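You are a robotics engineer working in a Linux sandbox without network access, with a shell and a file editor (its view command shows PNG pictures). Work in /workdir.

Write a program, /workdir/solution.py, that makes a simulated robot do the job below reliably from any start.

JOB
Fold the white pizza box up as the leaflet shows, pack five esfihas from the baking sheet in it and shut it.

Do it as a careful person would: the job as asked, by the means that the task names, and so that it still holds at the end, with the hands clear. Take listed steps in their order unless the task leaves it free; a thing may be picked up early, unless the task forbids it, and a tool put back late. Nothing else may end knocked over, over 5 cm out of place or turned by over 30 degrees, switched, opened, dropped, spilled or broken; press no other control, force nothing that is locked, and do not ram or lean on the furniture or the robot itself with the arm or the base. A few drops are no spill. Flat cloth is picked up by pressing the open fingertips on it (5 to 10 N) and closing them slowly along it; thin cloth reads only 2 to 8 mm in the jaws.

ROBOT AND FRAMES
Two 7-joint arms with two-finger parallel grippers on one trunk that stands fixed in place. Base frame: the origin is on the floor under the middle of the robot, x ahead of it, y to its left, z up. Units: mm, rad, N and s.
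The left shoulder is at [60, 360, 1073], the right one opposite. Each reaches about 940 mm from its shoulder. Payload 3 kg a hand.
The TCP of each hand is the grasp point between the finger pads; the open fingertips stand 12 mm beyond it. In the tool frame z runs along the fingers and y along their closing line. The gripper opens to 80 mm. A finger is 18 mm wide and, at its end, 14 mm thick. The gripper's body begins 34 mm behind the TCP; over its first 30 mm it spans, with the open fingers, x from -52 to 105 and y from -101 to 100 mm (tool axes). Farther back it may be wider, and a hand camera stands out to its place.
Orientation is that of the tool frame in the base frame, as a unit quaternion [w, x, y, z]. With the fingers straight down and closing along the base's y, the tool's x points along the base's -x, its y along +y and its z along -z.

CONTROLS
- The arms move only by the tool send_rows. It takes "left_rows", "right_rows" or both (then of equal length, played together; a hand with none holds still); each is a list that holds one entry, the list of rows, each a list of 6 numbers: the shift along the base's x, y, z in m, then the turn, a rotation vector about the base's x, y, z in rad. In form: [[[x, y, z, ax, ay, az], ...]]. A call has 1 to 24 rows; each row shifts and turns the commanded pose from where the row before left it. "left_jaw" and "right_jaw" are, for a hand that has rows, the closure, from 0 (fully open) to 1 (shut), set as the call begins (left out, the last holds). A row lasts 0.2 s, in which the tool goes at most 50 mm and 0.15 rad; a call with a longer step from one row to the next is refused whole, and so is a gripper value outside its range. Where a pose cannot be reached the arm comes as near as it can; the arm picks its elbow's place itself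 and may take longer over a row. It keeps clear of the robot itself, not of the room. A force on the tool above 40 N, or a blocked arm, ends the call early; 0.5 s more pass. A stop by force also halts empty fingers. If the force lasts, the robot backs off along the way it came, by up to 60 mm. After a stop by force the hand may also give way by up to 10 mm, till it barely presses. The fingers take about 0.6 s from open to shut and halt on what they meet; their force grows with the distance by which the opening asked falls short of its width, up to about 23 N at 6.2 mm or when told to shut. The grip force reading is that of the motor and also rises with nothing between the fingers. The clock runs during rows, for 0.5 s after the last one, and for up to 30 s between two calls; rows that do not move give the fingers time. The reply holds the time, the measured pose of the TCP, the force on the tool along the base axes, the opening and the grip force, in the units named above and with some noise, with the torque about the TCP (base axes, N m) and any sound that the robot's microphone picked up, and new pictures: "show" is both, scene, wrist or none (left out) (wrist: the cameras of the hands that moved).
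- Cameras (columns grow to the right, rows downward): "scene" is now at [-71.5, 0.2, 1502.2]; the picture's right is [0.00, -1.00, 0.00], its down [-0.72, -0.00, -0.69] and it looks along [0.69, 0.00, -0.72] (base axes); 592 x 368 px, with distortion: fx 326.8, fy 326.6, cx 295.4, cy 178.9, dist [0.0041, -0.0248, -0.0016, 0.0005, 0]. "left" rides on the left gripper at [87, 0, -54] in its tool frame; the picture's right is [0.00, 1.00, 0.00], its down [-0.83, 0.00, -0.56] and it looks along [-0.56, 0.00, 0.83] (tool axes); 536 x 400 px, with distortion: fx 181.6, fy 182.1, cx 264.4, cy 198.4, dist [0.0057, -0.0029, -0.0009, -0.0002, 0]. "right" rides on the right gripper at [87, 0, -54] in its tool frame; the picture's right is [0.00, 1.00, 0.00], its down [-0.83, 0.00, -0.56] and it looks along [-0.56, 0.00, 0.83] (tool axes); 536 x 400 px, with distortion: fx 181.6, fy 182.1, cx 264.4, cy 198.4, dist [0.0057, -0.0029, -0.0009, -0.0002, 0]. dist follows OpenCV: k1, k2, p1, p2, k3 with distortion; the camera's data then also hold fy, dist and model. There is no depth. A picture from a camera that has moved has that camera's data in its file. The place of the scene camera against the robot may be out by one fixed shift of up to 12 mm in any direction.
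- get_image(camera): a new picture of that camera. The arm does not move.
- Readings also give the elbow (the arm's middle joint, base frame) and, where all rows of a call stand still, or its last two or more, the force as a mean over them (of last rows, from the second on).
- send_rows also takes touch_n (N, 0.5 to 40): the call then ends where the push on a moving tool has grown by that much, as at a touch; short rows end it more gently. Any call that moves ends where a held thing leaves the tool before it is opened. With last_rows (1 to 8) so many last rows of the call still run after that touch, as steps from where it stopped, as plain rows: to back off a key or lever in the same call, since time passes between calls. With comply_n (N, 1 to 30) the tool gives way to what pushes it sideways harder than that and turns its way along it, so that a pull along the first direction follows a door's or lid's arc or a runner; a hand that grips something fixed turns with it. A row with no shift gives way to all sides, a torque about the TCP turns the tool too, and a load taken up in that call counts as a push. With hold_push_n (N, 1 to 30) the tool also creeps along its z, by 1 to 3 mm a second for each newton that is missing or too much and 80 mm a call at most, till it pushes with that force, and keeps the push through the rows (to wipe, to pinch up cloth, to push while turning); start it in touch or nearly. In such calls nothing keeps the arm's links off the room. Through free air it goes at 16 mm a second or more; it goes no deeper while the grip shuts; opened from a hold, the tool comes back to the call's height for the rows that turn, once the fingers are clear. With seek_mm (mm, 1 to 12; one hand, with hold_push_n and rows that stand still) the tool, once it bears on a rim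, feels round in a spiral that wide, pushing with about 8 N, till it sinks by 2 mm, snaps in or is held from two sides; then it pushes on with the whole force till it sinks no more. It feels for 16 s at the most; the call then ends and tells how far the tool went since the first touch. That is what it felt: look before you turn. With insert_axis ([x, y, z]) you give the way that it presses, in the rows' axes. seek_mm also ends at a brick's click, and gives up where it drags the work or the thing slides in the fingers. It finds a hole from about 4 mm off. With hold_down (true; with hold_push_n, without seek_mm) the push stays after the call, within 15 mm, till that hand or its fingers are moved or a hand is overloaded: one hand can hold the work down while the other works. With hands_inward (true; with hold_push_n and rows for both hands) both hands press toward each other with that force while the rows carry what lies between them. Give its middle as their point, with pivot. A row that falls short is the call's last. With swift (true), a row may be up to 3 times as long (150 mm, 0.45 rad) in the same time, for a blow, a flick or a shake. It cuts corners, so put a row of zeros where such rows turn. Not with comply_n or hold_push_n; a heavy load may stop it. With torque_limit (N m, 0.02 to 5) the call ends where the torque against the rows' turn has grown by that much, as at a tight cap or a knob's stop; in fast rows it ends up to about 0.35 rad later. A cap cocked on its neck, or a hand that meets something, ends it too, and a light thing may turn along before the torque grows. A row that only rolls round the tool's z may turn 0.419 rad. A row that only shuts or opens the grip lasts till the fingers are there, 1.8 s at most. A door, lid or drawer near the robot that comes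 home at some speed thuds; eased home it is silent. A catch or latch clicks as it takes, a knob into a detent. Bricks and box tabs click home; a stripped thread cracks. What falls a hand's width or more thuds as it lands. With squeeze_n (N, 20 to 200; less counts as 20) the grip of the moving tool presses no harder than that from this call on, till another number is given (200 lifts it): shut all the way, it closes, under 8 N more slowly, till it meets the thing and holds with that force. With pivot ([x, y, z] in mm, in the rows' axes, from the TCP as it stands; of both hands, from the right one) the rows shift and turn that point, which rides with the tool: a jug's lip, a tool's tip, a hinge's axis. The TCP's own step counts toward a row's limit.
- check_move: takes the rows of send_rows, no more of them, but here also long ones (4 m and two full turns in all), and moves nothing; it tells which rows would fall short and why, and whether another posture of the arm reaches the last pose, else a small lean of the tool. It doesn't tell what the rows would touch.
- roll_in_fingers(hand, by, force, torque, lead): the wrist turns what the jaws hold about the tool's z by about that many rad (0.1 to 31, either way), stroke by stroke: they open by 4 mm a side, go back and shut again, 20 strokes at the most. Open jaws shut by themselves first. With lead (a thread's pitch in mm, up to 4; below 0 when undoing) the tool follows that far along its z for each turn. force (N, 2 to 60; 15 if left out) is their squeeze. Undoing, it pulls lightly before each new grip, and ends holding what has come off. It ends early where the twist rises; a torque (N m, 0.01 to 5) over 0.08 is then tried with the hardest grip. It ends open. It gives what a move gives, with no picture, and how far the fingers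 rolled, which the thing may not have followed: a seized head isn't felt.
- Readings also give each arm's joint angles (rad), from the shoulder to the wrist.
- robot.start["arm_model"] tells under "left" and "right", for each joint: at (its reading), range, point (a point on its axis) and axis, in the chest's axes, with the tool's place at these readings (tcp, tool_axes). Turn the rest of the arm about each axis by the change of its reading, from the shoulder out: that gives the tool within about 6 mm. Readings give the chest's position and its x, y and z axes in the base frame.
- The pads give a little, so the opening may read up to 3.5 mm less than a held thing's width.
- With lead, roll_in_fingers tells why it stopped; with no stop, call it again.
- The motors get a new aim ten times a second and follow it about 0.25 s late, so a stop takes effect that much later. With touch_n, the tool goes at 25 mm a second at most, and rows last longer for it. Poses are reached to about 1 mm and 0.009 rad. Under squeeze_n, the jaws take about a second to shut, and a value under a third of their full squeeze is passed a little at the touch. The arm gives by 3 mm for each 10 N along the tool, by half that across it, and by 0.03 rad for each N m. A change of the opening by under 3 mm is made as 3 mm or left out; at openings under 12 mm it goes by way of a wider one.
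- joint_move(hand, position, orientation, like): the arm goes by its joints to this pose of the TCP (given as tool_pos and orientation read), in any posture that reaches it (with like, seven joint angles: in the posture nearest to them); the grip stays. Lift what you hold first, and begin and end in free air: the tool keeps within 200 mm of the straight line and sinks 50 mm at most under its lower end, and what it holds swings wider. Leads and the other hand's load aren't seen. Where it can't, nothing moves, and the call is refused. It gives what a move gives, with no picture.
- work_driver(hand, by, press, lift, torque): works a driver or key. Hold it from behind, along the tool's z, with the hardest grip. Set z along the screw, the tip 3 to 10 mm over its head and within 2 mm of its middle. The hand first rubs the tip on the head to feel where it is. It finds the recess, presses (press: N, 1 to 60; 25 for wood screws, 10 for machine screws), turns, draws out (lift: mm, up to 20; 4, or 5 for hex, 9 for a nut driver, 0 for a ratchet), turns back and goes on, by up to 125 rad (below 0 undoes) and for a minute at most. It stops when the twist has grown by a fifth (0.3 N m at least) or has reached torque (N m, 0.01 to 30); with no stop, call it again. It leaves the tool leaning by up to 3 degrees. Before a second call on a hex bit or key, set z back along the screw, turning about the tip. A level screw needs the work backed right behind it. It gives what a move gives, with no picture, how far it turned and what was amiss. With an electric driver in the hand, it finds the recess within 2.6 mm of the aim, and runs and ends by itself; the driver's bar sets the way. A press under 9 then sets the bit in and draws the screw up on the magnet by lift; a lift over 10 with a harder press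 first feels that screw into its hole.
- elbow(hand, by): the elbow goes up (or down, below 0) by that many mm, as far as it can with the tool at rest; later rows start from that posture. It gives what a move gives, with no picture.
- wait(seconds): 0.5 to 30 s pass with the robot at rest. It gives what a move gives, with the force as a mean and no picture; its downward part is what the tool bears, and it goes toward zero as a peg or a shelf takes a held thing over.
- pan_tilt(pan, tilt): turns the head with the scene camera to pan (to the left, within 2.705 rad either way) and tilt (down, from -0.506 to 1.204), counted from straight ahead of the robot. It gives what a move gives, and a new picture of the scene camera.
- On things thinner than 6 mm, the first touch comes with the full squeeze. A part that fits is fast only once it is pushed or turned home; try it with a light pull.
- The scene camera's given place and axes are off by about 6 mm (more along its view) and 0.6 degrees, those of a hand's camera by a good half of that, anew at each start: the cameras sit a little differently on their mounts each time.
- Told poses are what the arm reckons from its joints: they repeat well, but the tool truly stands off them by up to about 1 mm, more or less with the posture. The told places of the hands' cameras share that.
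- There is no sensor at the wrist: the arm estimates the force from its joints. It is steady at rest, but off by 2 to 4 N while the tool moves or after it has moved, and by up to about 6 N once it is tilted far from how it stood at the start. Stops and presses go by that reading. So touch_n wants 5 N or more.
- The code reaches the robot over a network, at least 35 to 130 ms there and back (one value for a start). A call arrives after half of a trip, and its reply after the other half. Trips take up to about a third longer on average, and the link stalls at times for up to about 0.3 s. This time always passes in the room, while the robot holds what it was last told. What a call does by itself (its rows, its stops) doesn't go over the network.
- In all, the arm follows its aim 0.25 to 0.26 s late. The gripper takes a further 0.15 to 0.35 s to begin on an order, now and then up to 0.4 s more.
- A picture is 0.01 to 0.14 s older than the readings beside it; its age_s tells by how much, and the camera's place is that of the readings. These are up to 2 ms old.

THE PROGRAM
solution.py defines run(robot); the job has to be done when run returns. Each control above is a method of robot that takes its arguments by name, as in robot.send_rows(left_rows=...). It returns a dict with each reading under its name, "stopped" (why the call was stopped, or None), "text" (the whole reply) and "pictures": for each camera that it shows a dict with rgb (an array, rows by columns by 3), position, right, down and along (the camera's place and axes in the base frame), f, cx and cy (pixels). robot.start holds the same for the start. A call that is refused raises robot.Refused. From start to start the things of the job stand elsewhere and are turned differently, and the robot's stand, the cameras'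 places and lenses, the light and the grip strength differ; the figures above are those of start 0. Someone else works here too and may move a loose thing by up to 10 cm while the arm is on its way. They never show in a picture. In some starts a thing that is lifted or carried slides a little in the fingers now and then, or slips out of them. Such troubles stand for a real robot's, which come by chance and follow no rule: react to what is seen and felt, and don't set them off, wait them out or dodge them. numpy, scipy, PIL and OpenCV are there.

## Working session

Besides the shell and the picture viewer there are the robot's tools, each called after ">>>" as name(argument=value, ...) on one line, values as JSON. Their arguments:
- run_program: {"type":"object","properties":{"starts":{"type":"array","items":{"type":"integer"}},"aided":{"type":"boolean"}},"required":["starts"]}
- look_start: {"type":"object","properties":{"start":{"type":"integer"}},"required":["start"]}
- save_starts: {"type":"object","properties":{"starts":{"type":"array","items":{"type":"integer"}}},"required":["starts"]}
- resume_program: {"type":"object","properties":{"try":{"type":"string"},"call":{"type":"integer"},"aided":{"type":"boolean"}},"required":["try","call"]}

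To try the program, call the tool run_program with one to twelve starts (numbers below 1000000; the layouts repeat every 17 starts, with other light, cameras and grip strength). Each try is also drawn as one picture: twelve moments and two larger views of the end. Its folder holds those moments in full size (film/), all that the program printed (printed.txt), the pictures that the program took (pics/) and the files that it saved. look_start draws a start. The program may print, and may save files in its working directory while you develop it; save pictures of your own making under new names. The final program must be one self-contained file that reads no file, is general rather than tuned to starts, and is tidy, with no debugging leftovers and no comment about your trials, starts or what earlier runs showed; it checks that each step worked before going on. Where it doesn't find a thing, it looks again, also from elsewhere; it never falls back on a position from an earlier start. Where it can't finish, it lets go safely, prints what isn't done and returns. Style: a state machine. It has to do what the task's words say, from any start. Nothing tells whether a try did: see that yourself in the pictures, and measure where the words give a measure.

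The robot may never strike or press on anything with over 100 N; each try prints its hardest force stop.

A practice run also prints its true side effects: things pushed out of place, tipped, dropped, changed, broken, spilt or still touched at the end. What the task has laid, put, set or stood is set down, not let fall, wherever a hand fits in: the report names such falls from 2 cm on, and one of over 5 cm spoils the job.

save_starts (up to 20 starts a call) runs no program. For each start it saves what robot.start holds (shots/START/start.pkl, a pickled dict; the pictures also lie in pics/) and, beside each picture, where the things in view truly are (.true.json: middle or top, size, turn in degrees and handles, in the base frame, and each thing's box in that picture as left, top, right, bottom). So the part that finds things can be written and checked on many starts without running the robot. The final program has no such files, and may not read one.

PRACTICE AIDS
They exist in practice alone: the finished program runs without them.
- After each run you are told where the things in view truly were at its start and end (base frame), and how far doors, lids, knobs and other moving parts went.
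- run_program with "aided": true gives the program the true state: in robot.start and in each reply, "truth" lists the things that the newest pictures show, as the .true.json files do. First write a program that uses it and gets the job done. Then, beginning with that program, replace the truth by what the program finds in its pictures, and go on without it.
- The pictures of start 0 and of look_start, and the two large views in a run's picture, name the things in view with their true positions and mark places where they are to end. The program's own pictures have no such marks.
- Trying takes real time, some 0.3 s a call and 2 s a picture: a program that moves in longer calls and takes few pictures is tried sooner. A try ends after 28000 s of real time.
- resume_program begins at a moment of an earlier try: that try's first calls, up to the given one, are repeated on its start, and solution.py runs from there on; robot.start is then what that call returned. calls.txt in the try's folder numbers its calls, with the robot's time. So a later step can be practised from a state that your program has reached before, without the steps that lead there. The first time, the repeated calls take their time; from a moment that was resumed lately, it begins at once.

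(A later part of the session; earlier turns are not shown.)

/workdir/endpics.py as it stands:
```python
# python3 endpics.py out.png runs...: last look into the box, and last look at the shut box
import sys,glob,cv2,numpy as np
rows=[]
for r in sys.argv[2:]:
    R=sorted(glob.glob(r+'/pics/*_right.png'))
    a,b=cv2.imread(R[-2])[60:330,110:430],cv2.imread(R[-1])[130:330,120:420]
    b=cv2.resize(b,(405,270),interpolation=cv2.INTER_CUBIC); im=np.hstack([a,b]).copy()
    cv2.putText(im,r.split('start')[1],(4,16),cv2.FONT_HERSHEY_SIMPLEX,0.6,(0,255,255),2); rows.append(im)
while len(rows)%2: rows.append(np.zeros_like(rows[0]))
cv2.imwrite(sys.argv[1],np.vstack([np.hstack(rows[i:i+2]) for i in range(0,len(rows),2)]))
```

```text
truly, at the end (base frame, mm): white pizza box middle [516.0, 194.0, 741.0], turned 0.0 degrees; white pizza box inside top [516.0, 195.0, 743.0], turned 0.0 degrees; white pizza box wall top middle [515.0, 95.0, 783.0], turned to 79.8 degrees (shut 90.0, open 0.0); white pizza box left front ear middle [444.0, 96.0, 762.0], turned to 89.5 degrees (shut 90.0, open 0.0); white pizza box front wall middle [515.0, 92.0, 762.0], turned to 89.4 degrees (shut 90.0, open 0.0); white pizza box inner wall middle [515.0, 99.0, 764.0], turned to 99.1 degrees (shut 90.0, open 0.0); white pizza box lid flap middle [515.0, 102.0, 760.0], turned to 88.8 degrees (shut 90.0, open 0.0); white pizza box back wall middle [516.0, 295.0, 762.0], turned to 90.3 degrees (shut 90.0, open 0.0); baking sheet middle [605.0, -23.0, 745.0], turned 107.0 degrees; white pizza box lid middle [516.0, 198.0, 779.0], turned to 91.6 degrees (shut 90.0, open 0.0); white pizza box left side middle [419.0, 194.0, 762.0], turned to 89.2 degrees (shut 90.0, open 0.0); white pizza box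 left lid wing middle [424.0, 197.0, 763.0], turned to 91.4 degrees (shut 90.0, open 0.0); white pizza box right side middle [612.0, 193.0, 762.0], turned to 89.1 degrees (shut 90.0, open 0.0); checked towel middle [874.0, 400.0, 759.0], its own corners [[827.0, 491.0, 743.0], [896.0, 506.0, 741.0], [950.0, 464.0, 742.0], [815.0, 311.0, 764.0]], 21% lying open; leaflet middle [902.0, 15.0, 873.0], turned -93.0 degrees
truly, parts that move: white pizza box left side turns from 90 (shut) to 0 (open) degrees: 0 at the start, 0 to 140.6 on the way, 89.2 at the end; white pizza box left front ear turns from 90 (shut) to 0 (open) degrees: 0 at the start, -8.2 to 165.7 on the way, 89.5 at the end; white pizza box front wall turns from 90 (shut) to 0 (open) degrees: -0 at the start, -0 to 91.6 on the way, 89.4 at the end; white pizza box wall top turns from 90 (shut) to 0 (open) degrees: -0 at the start, -0 to 98.4 on the way, 79.8 at the end; white pizza box inner wall turns from 90 (shut) to 0 (open) degrees: -0 at the start, -0 to 116.6 on the way, 99.1 at the end; white pizza box left back ear turns from 90 (shut) to 0 (open) degrees: -0 at the start, -8.4 to 167.1 on the way, 89.7 at the end; white pizza box back wall turns from 90 (shut) to 0 (open) degrees: -0 at the start, -2.9 to 90.6 on the way, 90.3 at the end; white pizza box right side turns from 90 (shut) to 0 (open) degrees: -0 at the start, -0 to 115.3 on the way, 89.1 at the end
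pack: the esfiha has moved

start 1058: the program ran to its end; ended at 793 s after 347 calls; force stops 0; side effects: none; picture: runs/093_start1058/film.png
truly, at the start (base frame, mm): white pizza box middle [574.0, 327.0, 742.0], turned -32.0 degrees; esfiha middle [511.0, -76.0, 753.0], turned -82.0 degrees; white pizza box inside top [575.0, 329.0, 743.0], turned -32.0 degrees; esfiha middle [592.0, -65.0, 753.0], turned 58.0 degrees; esfiha middle [561.0, -154.0, 753.0], turned -12.0 degrees; esfiha middle [646.0, -143.0, 753.0], turned 128.0 degrees; esfiha middle [674.0, -54.0, 753.0], turned -162.0 degrees; baking sheet middle [598.0, -107.0, 745.0], turned -82.0 degrees; white pizza box left front ear middle [409.0, 285.0, 742.0], turned to -0.0 degrees (shut 90.0, open 0.0); white pizza box front wall middle [508.0, 224.0, 742.0], turned to -0.0 degrees (shut 90.0, open 0.0); white pizza box wall top middle [495.0, 204.0, 742.0], turned to -0.0 degrees (shut 90.0, open 0.0); white pizza box left side middle [475.0, 390.0, 742.0], turned to 0.0 degrees (shut 90.0, open 0.0); white pizza box inner wall middle [483.0, 184.0, 742.0], turned to -0.0 degrees (shut 90.0, open 0.0); white pizza box right front ear middle [606.0, 160.0, 742.0], turned to -0.0 degrees (shut 90.0, open 0.0); white pizza box right side middle [673.0, 264.0, 742.0], turned to -0.0 degrees (shut 90.0, open 0.0); white pizza box left back ear middle [540.0, 492.0, 742.0], turned to 0.0 degrees (shut 90.0, open 0.0)
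truly, at the end (base frame, mm): white pizza box middle [515.0, 143.0, 741.0], turned 0.0 degrees; white pizza box inside top [515.0, 145.0, 743.0], turned 0.0 degrees; white pizza box wall top middle [516.0, 45.0, 783.0], turned to 79.3 degrees (shut 90.0, open 0.0); white pizza box left front ear middle [444.0, 45.0, 762.0], turned to 89.5 degrees (shut 90.0, open 0.0); white pizza box front wall middle [516.0, 41.0, 762.0], turned to 89.4 degrees (shut 90.0, open 0.0); white pizza box inner wall middle [516.0, 48.0, 764.0], turned to 99.6 degrees (shut 90.0, open 0.0); white pizza box lid flap middle [516.0, 52.0, 760.0], turned to 88.8 degrees (shut 90.0, open 0.0); white pizza box back wall middle [515.0, 245.0, 762.0], turned to 90.4 degrees (shut 90.0, open 0.0); baking sheet middle [598.0, -107.0, 745.0], turned -82.0 degrees; white pizza box lid middle [515.0, 148.0, 779.0], turned to 91.6 degrees (shut 90.0, open 0.0); white pizza box left side middle [419.0, 143.0, 762.0], turned to 89.2 degrees (shut 90.0, open 0.0); white pizza box left lid wing middle [424.0, 145.0, 763.0], turned to 92.0 degrees (shut 90.0, open 0.0); white pizza box right side middle [612.0, 143.0, 762.0], turned to 89.1 degrees (shut 90.0, open 0.0); checked towel middle [874.0, 400.0, 760.0], its own corners [[827.0, 491.0, 743.0], [896.0, 507.0, 741.0], [950.0, 464.0, 742.0], [816.0, 311.0, 766.0]], 21% lying open; leaflet middle [896.0, 69.0, 873.0], turned -100.0 degrees
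truly, parts that move: white pizza box left front ear turns from 90 (shut) to 0 (open) degrees: -0 at the start, -7.4 to 168.6 on the way, 89.5 at the end; white pizza box front wall turns from 90 (shut) to 0 (open) degrees: -0 at the start, -0.1 to 91.6 on the way, 89.4 at the end; white pizza box wall top turns from 90 (shut) to 0 (open) degrees: -0 at the start, -0.3 to 98.2 on the way, 79.3 at the end; white pizza box left side turns from 90 (shut) to 0 (open) degrees: 0 at the start, 0 to 140.4 on the way, 89.2 at the end; white pizza box inner wall turns from 90 (shut) to 0 (open) degrees: -0 at the start, -0 to 118.1 on the way, 99.6 at the end; white pizza box right front ear turns from 90 (shut) to 0 (open) degrees: -0 at the start, -0 to 166.4 on the way, 89.5 at the end; white pizza box right side turns from 90 (shut) to 0 (open) degrees: -0 at the start, -0 to 114.2 on the way, 89.1 at the end; white pizza box left back ear turns from 90 (shut) to 0 (open) degrees: 0 at the start, -7.6 to 169.2 on the way, 89.7 at the end

start 1059: the program ran to its end; ended at 764 s after 346 calls; force stops 0; side effects: none; picture: runs/093_start1059/film.png
truly, at the start (base frame, mm): white pizza box middle [672.0, 242.0, 741.0], turned -11.0 degrees; esfiha middle [669.0, -146.0, 753.0], turned -81.0 degrees; white pizza box inside top [672.0, 244.0, 743.0], turned -11.0 degrees; esfiha middle [578.0, -123.0, 753.0], turned -11.0 degrees; esfiha middle [615.0, -208.0, 753.0], turned 59.0 degrees; esfiha middle [723.0, -84.0, 753.0], turned 139.0 degrees; esfiha middle [634.0, -58.0, 753.0], turned -151.0 degrees; white pizza box left side middle [557.0, 264.0, 741.0], turned to 0.0 degrees (shut 90.0, open 0.0); white pizza box left front ear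 middle [534.0, 142.0, 741.0], turned to 0.0 degrees (shut 90.0, open 0.0); baking sheet middle [638.0, -118.0, 745.0], turned 139.0 degrees; white pizza box left back ear middle [580.0, 383.0, 741.0], turned to 0.0 degrees (shut 90.0, open 0.0); white pizza box front wall middle [649.0, 122.0, 741.0], turned to -0.0 degrees (shut 90.0, open 0.0); white pizza box wall top middle [645.0, 98.0, 741.0], turned to 0.0 degrees (shut 90.0, open 0.0); white pizza box inner wall middle [641.0, 75.0, 741.0], turned to 0.0 degrees (shut 90.0, open 0.0); white pizza box back wall middle [695.0, 362.0, 741.0], turned to -0.0 degrees (shut 90.0, open 0.0); white pizza box right side middle [787.0, 220.0, 741.0], turned to 0.0 degrees (shut 90.0, open 0.0)
truly, at the end (base frame, mm): white pizza box middle [568.0, 158.0, 741.0], turned -1.0 degrees; white pizza box inside top [568.0, 159.0, 743.0], turned -1.0 degrees; white pizza box wall top middle [567.0, 59.0, 783.0], turned to 81.1 degrees (shut 90.0, open 0.0); white pizza box left front ear middle [496.0, 60.0, 762.0], turned to 89.5 degrees (shut 90.0, open 0.0); white pizza box front wall middle [567.0, 56.0, 762.0], turned to 89.3 degrees (shut 90.0, open 0.0); white pizza box inner wall middle [567.0, 63.0, 763.0], turned to 97.7 degrees (shut 90.0, open 0.0); white pizza box lid flap middle [567.0, 66.0, 760.0], turned to 88.8 degrees (shut 90.0, open 0.0); white pizza box back wall middle [569.0, 259.0, 762.0], turned to 90.3 degrees (shut 90.0, open 0.0); white pizza box lid middle [568.0, 162.0, 779.0], turned to 91.6 degrees (shut 90.0, open 0.0); baking sheet middle [638.0, -118.0, 745.0], turned 139.0 degrees; white pizza box left lid wing middle [477.0, 161.0, 763.0], turned to 92.6 degrees (shut 90.0, open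 0.0); white pizza box left side middle [471.0, 159.0, 762.0], turned to 89.2 degrees (shut 90.0, open 0.0); white pizza box right lid wing middle [660.0, 159.0, 763.0], turned to 90.6 degrees (shut 90.0, open 0.0); white pizza box right side middle [665.0, 157.0, 762.0], turned to 89.1 degrees (shut 90.0, open 0.0); checked towel middle [924.0, 350.0, 760.0], its own corners [[879.0, 442.0, 742.0], [947.0, 456.0, 741.0], [1000.0, 414.0, 742.0], [866.0, 262.0, 766.0]], 21% lying open; leaflet middle [926.0, -45.0, 873.0], turned -97.0 degrees
truly, parts that move: white pizza box left side turns from 90 (shut) to 0 (open) degrees: 0 at the start, 0 to 139.2 on the way, 89.2 at the end; white pizza box left front ear turns from 90 (shut) to 0 (open) degrees: 0 at the start, -5.4 to 166.6 on the way, 89.5 at the end; white pizza box left back ear turns from 90 (shut) to 0 (open) degrees: 0 at the start, -5.5 to 169.2 on the way, 89.7 at the end; white pizza box front wall turns from 90 (shut) to 0 (open) degrees: -0 at the start, -0 to 91.6 on the way, 89.3 at the end; white pizza box wall top turns from 90 (shut) to 0 (open) degrees: 0 at the start, 0 to 98.5 on the way, 81.1 at the end; white pizza box inner wall turns from 90 (shut) to 0 (open) degrees: 0 at the start, 0 to 111 on the way, 97.7 at the end; white pizza box back wall turns from 90 (shut) to 0 (open) degrees: -0 at the start, -3 to 90.7 on the way, 90.3 at the end; white pizza box right side turns from 90 (shut) to 0 (open) degrees: 0 at the start, 0 to 106 on the way, 89.1 at the end

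start 1060: the program ran to its end; ended at 810 s after 375 calls; force stops 1, the hardest at 40 N; side effects: none; picture: runs/093_start1060/film.png
truly, at the start (base frame, mm): white pizza box middle [612.0, 224.0, 741.0], turned -18.0 degrees; esfiha middle [609.0, -199.0, 753.0], turned 63.0 degrees; white pizza box inside top [613.0, 225.0, 743.0], turned -18.0 degrees; esfiha middle [529.0, -217.0, 753.0], turned -77.0 degrees; esfiha middle [669.0, -272.0, 753.0], turned 133.0 degrees; esfiha middle [689.0, -181.0, 753.0], turned -157.0 degrees; esfiha middle [585.0, -291.0, 753.0], turned -7.0 degrees; white pizza box front wall middle [575.0, 107.0, 741.0], turned to -0.0 degrees (shut 90.0, open 0.0); white pizza box wall top middle [567.0, 85.0, 741.0], turned to 0.0 degrees (shut 90.0, open 0.0); white pizza box left front ear middle [463.0, 142.0, 741.0], turned to 0.0 degrees (shut 90.0, open 0.0); white pizza box inner wall middle [560.0, 62.0, 741.0], turned to 0.0 degrees (shut 90.0, open 0.0); baking sheet middle [618.0, -240.0, 745.0], turned -77.0 degrees; white pizza box left side middle [501.0, 260.0, 741.0], turned to 0.0 degrees (shut 90.0, open 0.0); white pizza box right front ear middle [686.0, 70.0, 741.0], turned to 0.0 degrees (shut 90.0, open 0.0); white pizza box right side middle [724.0, 188.0, 741.0], turned to 0.0 degrees (shut 90.0, open 0.0); white pizza box back wall middle [650.0, 340.0, 741.0], turned to 0.0 degrees (shut 90.0, open 0.0)
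truly, at the end (base frame, mm): white pizza box middle [567.0, 148.0, 741.0], turned -1.0 degrees; white pizza box inside top [567.0, 149.0, 743.0], turned -1.0 degrees; white pizza box wall top middle [566.0, 49.0, 783.0], turned to 80.9 degrees (shut 90.0, open 0.0); white pizza box left front ear middle [495.0, 50.0, 762.0], turned to 89.5 degrees (shut 90.0, open 0.0); white pizza box front wall middle [566.0, 46.0, 762.0], turned to 89.4 degrees (shut 90.0, open 0.0); white pizza box inner wall middle [566.0, 53.0, 763.0], turned to 98.0 degrees (shut 90.0, open 0.0); white pizza box lid flap middle [566.0, 56.0, 760.0], turned to 88.9 degrees (shut 90.0, open 0.0); white pizza box back wall middle [568.0, 249.0, 762.0], turned to 90.4 degrees (shut 90.0, open 0.0); white pizza box lid middle [567.0, 152.0, 779.0], turned to 91.5 degrees (shut 90.0, open 0.0); white pizza box left side middle [471.0, 149.0, 762.0], turned to 89.2 degrees (shut 90.0, open 0.0); white pizza box left lid wing middle [476.0, 151.0, 763.0], turned to 92.2 degrees (shut 90.0, open 0.0); white pizza box right side middle [664.0, 147.0, 762.0], turned to 89.1 degrees (shut 90.0, open 0.0); baking sheet middle [618.0, -240.0, 745.0], turned -77.0 degrees; checked towel middle [924.0, 250.0, 759.0], its own corners [[879.0, 342.0, 742.0], [946.0, 357.0, 741.0], [1000.0, 314.0, 742.0], [866.0, 161.0, 766.0]], 21% lying open
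truly, parts that move: white pizza box front wall turns from 90 (shut) to 0 (open) degrees: -0 at the start, -0 to 91.6 on the way, 89.4 at the end; white pizza box wall top turns from 90 (shut) to 0 (open) degrees: 0 at the start, 0 to 98 on the way, 80.9 at the end; white pizza box left front ear turns from 90 (shut) to 0 (open) degrees: 0 at the start, -8.5 to 167.8 on the way, 89.5 at the end; white pizza box inner wall turns from 90 (shut) to 0 (open) degrees: 0 at the start, 0 to 111.8 on the way, 98 at the end; white pizza box left side turns from 90 (shut) to 0 (open) degrees: 0 at the start, 0 to 140.8 on the way, 89.2 at the end; white pizza box right front ear turns from 90 (shut) to 0 (open) degrees: 0 at the start, 0 to 167.7 on the way, 89.5 at the end; white pizza box right side turns from 90 (shut) to 0 (open) degrees: 0 at the start, 0 to 115.9 on the way, 89.1 at the end; white pizza box back wall turns from 90 (shut) to 0 (open) degrees: 0 at the start, -2.8 to 90.6 on the way, 90.4 at the end
iron_near_wing: stopped in row 1 (left hand): the force on the tool passed its limit at 40 N (the readings are from after the stop); the commanded pose is now the measured one

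start 1061: the program ran to its end; ended at 748 s after 350 calls; force stops 0; side effects: none; picture: runs/093_start1061/film.png
truly, at the start (base frame, mm): white pizza box middle [628.0, 279.0, 741.0], turned 29.0 degrees; esfiha middle [751.0, -59.0, 753.0], turned -156.0 degrees; white pizza box inside top [627.0, 281.0, 743.0], turned 29.0 degrees; esfiha middle [742.0, -145.0, 753.0], turned 64.0 degrees; esfiha middle [663.0, -93.0, 753.0], turned 134.0 degrees; esfiha middle [654.0, -175.0, 753.0], turned -6.0 degrees; esfiha middle [672.0, -12.0, 753.0], turned -86.0 degrees; white pizza box left side middle [525.0, 223.0, 741.0], turned to 0.0 degrees (shut 90.0, open 0.0); white pizza box left back ear middle [467.0, 330.0, 741.0], turned to 0.0 degrees (shut 90.0, open 0.0); white pizza box back wall middle [569.0, 386.0, 741.0], turned to -0.0 degrees (shut 90.0, open 0.0); white pizza box left front ear middle [585.0, 114.0, 741.0], turned to 0.0 degrees (shut 90.0, open 0.0); white pizza box front wall middle [686.0, 172.0, 741.0], turned to -0.0 degrees (shut 90.0, open 0.0); white pizza box left lid wing middle [417.0, 440.0, 741.0], turned to 0.0 degrees (shut 90.0, open 0.0); white pizza box wall top middle [698.0, 151.0, 741.0], turned to 0.0 degrees (shut 90.0, open 0.0); white pizza box lid middle [513.0, 489.0, 741.0], turned to -0.0 degrees (shut 90.0, open 0.0); white pizza box right side middle [730.0, 335.0, 741.0], turned to 0.0 degrees (shut 90.0, open 0.0)
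truly, at the end (base frame, mm): white pizza box middle [565.0, 161.0, 741.0], turned 0.0 degrees; white pizza box inside top [565.0, 162.0, 743.0], turned 0.0 degrees; white pizza box wall top middle [566.0, 62.0, 783.0], turned to 80.6 degrees (shut 90.0, open 0.0); white pizza box left front ear middle [494.0, 62.0, 762.0], turned to 89.5 degrees (shut 90.0, open 0.0); white pizza box front wall middle [566.0, 59.0, 762.0], turned to 89.4 degrees (shut 90.0, open 0.0); white pizza box inner wall middle [566.0, 66.0, 764.0], turned to 98.3 degrees (shut 90.0, open 0.0); white pizza box lid flap middle [566.0, 69.0, 761.0], turned to 89.3 degrees (shut 90.0, open 0.0); white pizza box back wall middle [564.0, 262.0, 762.0], turned to 90.4 degrees (shut 90.0, open 0.0); white pizza box lid middle [565.0, 165.0, 780.0], turned to 91.1 degrees (shut 90.0, open 0.0); white pizza box left lid wing middle [473.0, 162.0, 764.0], turned to 92.1 degrees (shut 90.0, open 0.0); white pizza box left side middle [468.0, 160.0, 762.0], turned to 89.1 degrees (shut 90.0, open 0.0); white pizza box right side middle [662.0, 161.0, 762.0], turned to 89.1 degrees (shut 90.0, open 0.0); baking sheet middle [705.0, -98.0, 745.0], turned -6.0 degrees; checked towel middle [924.0, 350.0, 760.0], its own corners [[879.0, 442.0, 742.0], [947.0, 456.0, 741.0], [1000.0, 414.0, 742.0], [865.0, 262.0, 766.0]], 21% lying open
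truly, parts that move: white pizza box left side turns from 90 (shut) to 0 (open) degrees: 0 at the start, 0 to 140.9 on the way, 89.1 at the end; white pizza box left back ear turns from 90 (shut) to 0 (open) degrees: 0 at the start, -9.2 to 169.3 on the way, 89.7 at the end; white pizza box back wall turns from 90 (shut) to 0 (open) degrees: -0 at the start, -3.2 to 90.6 on the way, 90.4 at the end; white pizza box left front ear turns from 90 (shut) to 0 (open) degrees: 0 at the start, -9 to 166.7 on the way, 89.5 at the end; white pizza box front wall turns from 90 (shut) to 0 (open) degrees: -0 at the start, -0 to 91.6 on the way, 89.4 at the end; white pizza box left lid wing turns from 90 (shut) to 0 (open) degrees: 0 at the start, 0 to 172 on the way, 92.1 at the end; white pizza box wall top turns from 90 (shut) to 0 (open) degrees: 0 at the start, 0 to 98.2 on the way, 80.6 at the end; white pizza box lid turns from 90 (shut) to 0 (open) degrees: -0 at the start, -1.9 to 91.1 on the way, 91.1 at the end
```

```bash
cd /workdir && python3 endpics.py tmp/end093.png runs/093_start10*; cmp solution.py runs/093_start1060/solution.py && echo "solution.py is the version that ran"; grep -n -i "open(\|pickle\|truth\|trial\|start [0-9]\|run [0-9]\|debug\|TODO\|imwrite\|layout" solution.py; grep -n "print(" solution.py
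```

```text
solution.py is the version that ran
532:def in_the_open(view, box, points):
556:    sights = [in_the_open(view, box, points) for view in views]
570:        weight = (in_the_open(view, box, points) * view.detail(points) ** 2 * steep ** 3)
783:    def open(self, hand, gap):
1151:        self.arms.open(hand, gap)
1374:        arms.open(LEFT, 70)
1663:        arms.open(LEFT, 40)
1819:        arms.open(RIGHT, 2 * ESFIHA_RADIUS + 7)
992:                print(f'{state}: {setback}')
997:            print(f'Not done: {STEPS[self.step][0]}, and all that comes after.')
1381:        print('The towel is caught on the card.')
```

View /workdir/tmp/end093.png

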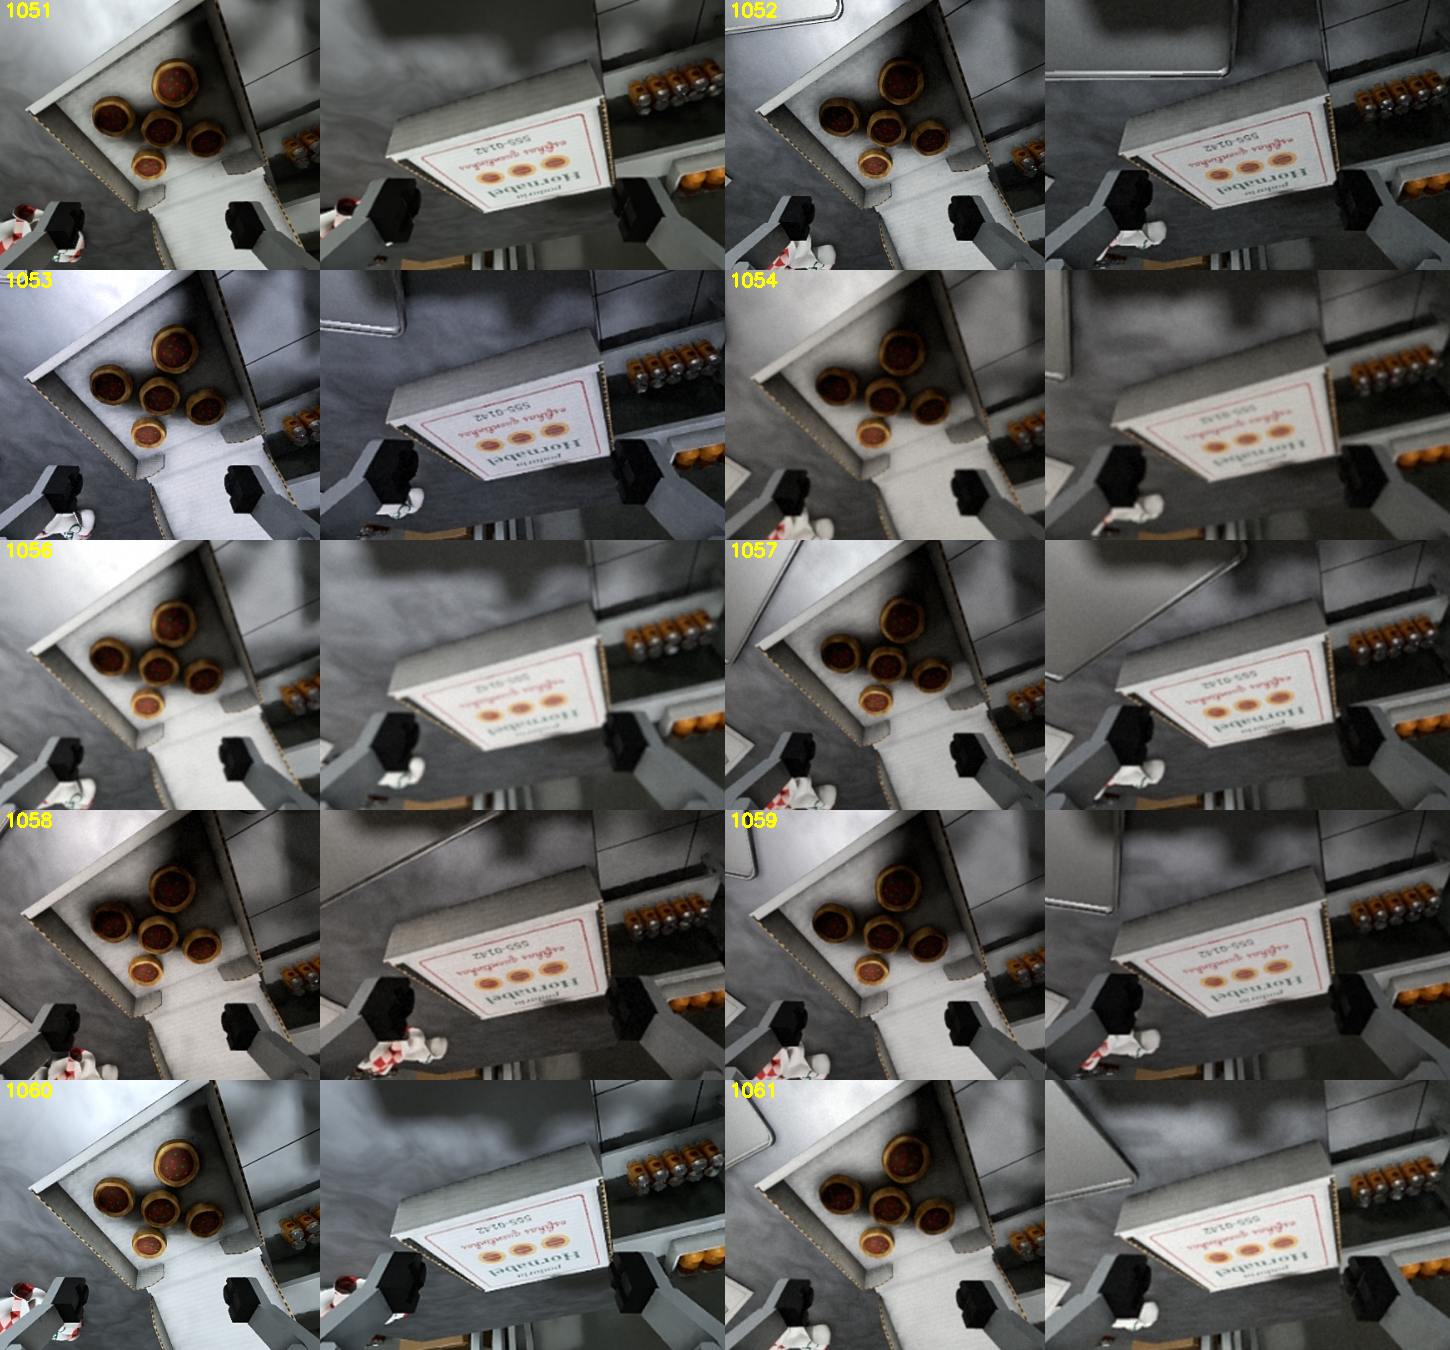

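View /workdir/runs/093_start1060/film.png

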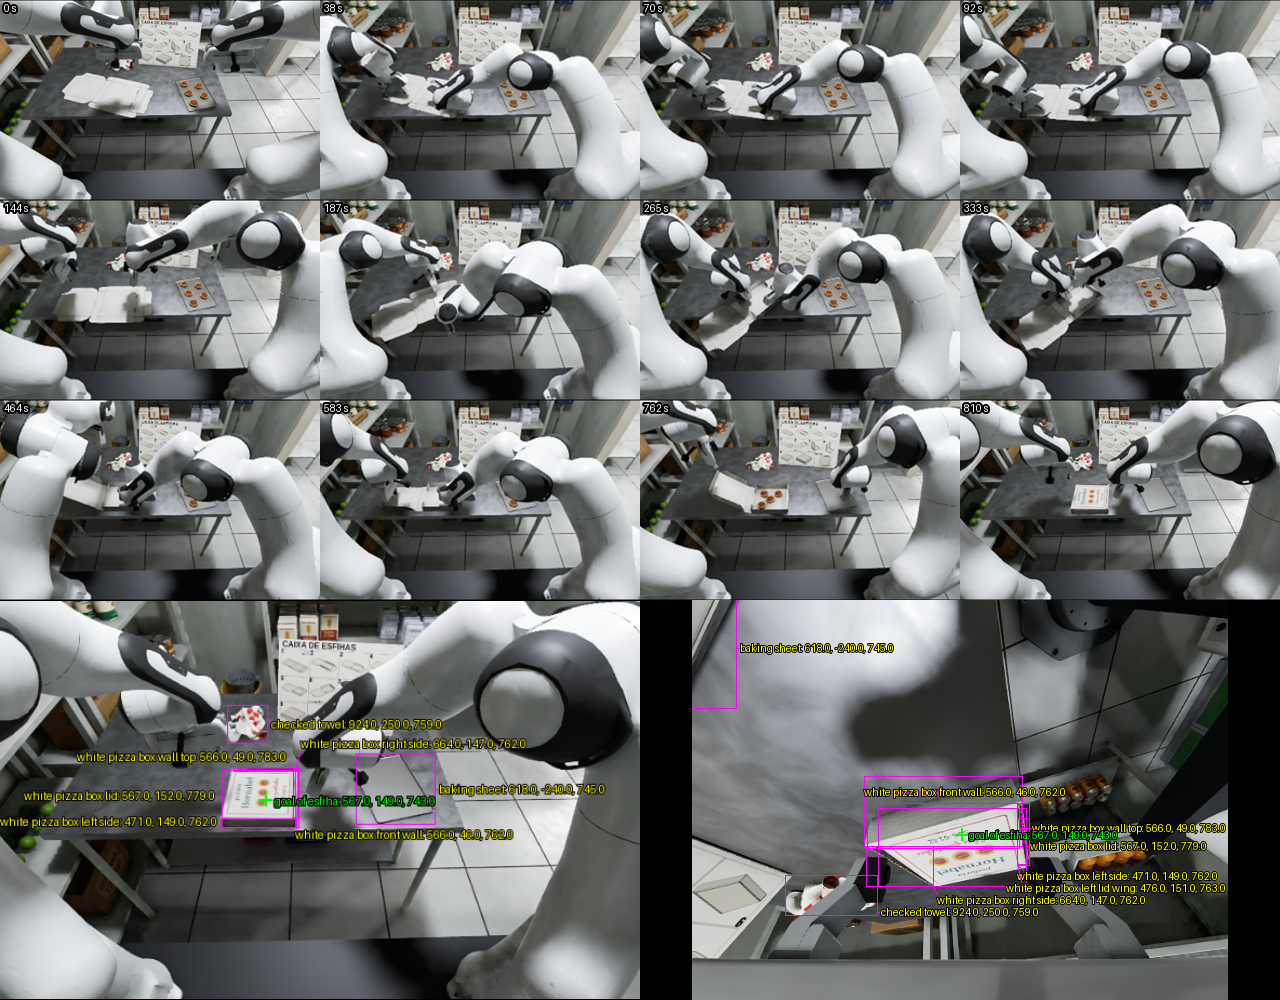

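```bash
cd /workdir && cmp solution.py tmp/final_v4.py && echo identical && python3 -m py_compile solution.py && echo compiles && wc -l solution.py && grep -nE "open\(|pickle|imread|imwrite|np\.load|np\.save|\"truth\"|'truth'" solution.py; echo "grep done"
```

```text
identical
compiles
1910 solution.py
532:def in_the_open(view, box, points):
556:    sights = [in_the_open(view, box, points) for view in views]
570:        weight = (in_the_open(view, box, points) * view.detail(points) ** 2 * steep ** 3)
783:    def open(self, hand, gap):
1151:        self.arms.open(hand, gap)
1374:        arms.open(LEFT, 70)
1663:        arms.open(LEFT, 40)
1819:        arms.open(RIGHT, 2 * ESFIHA_RADIUS + 7)
grep done
```

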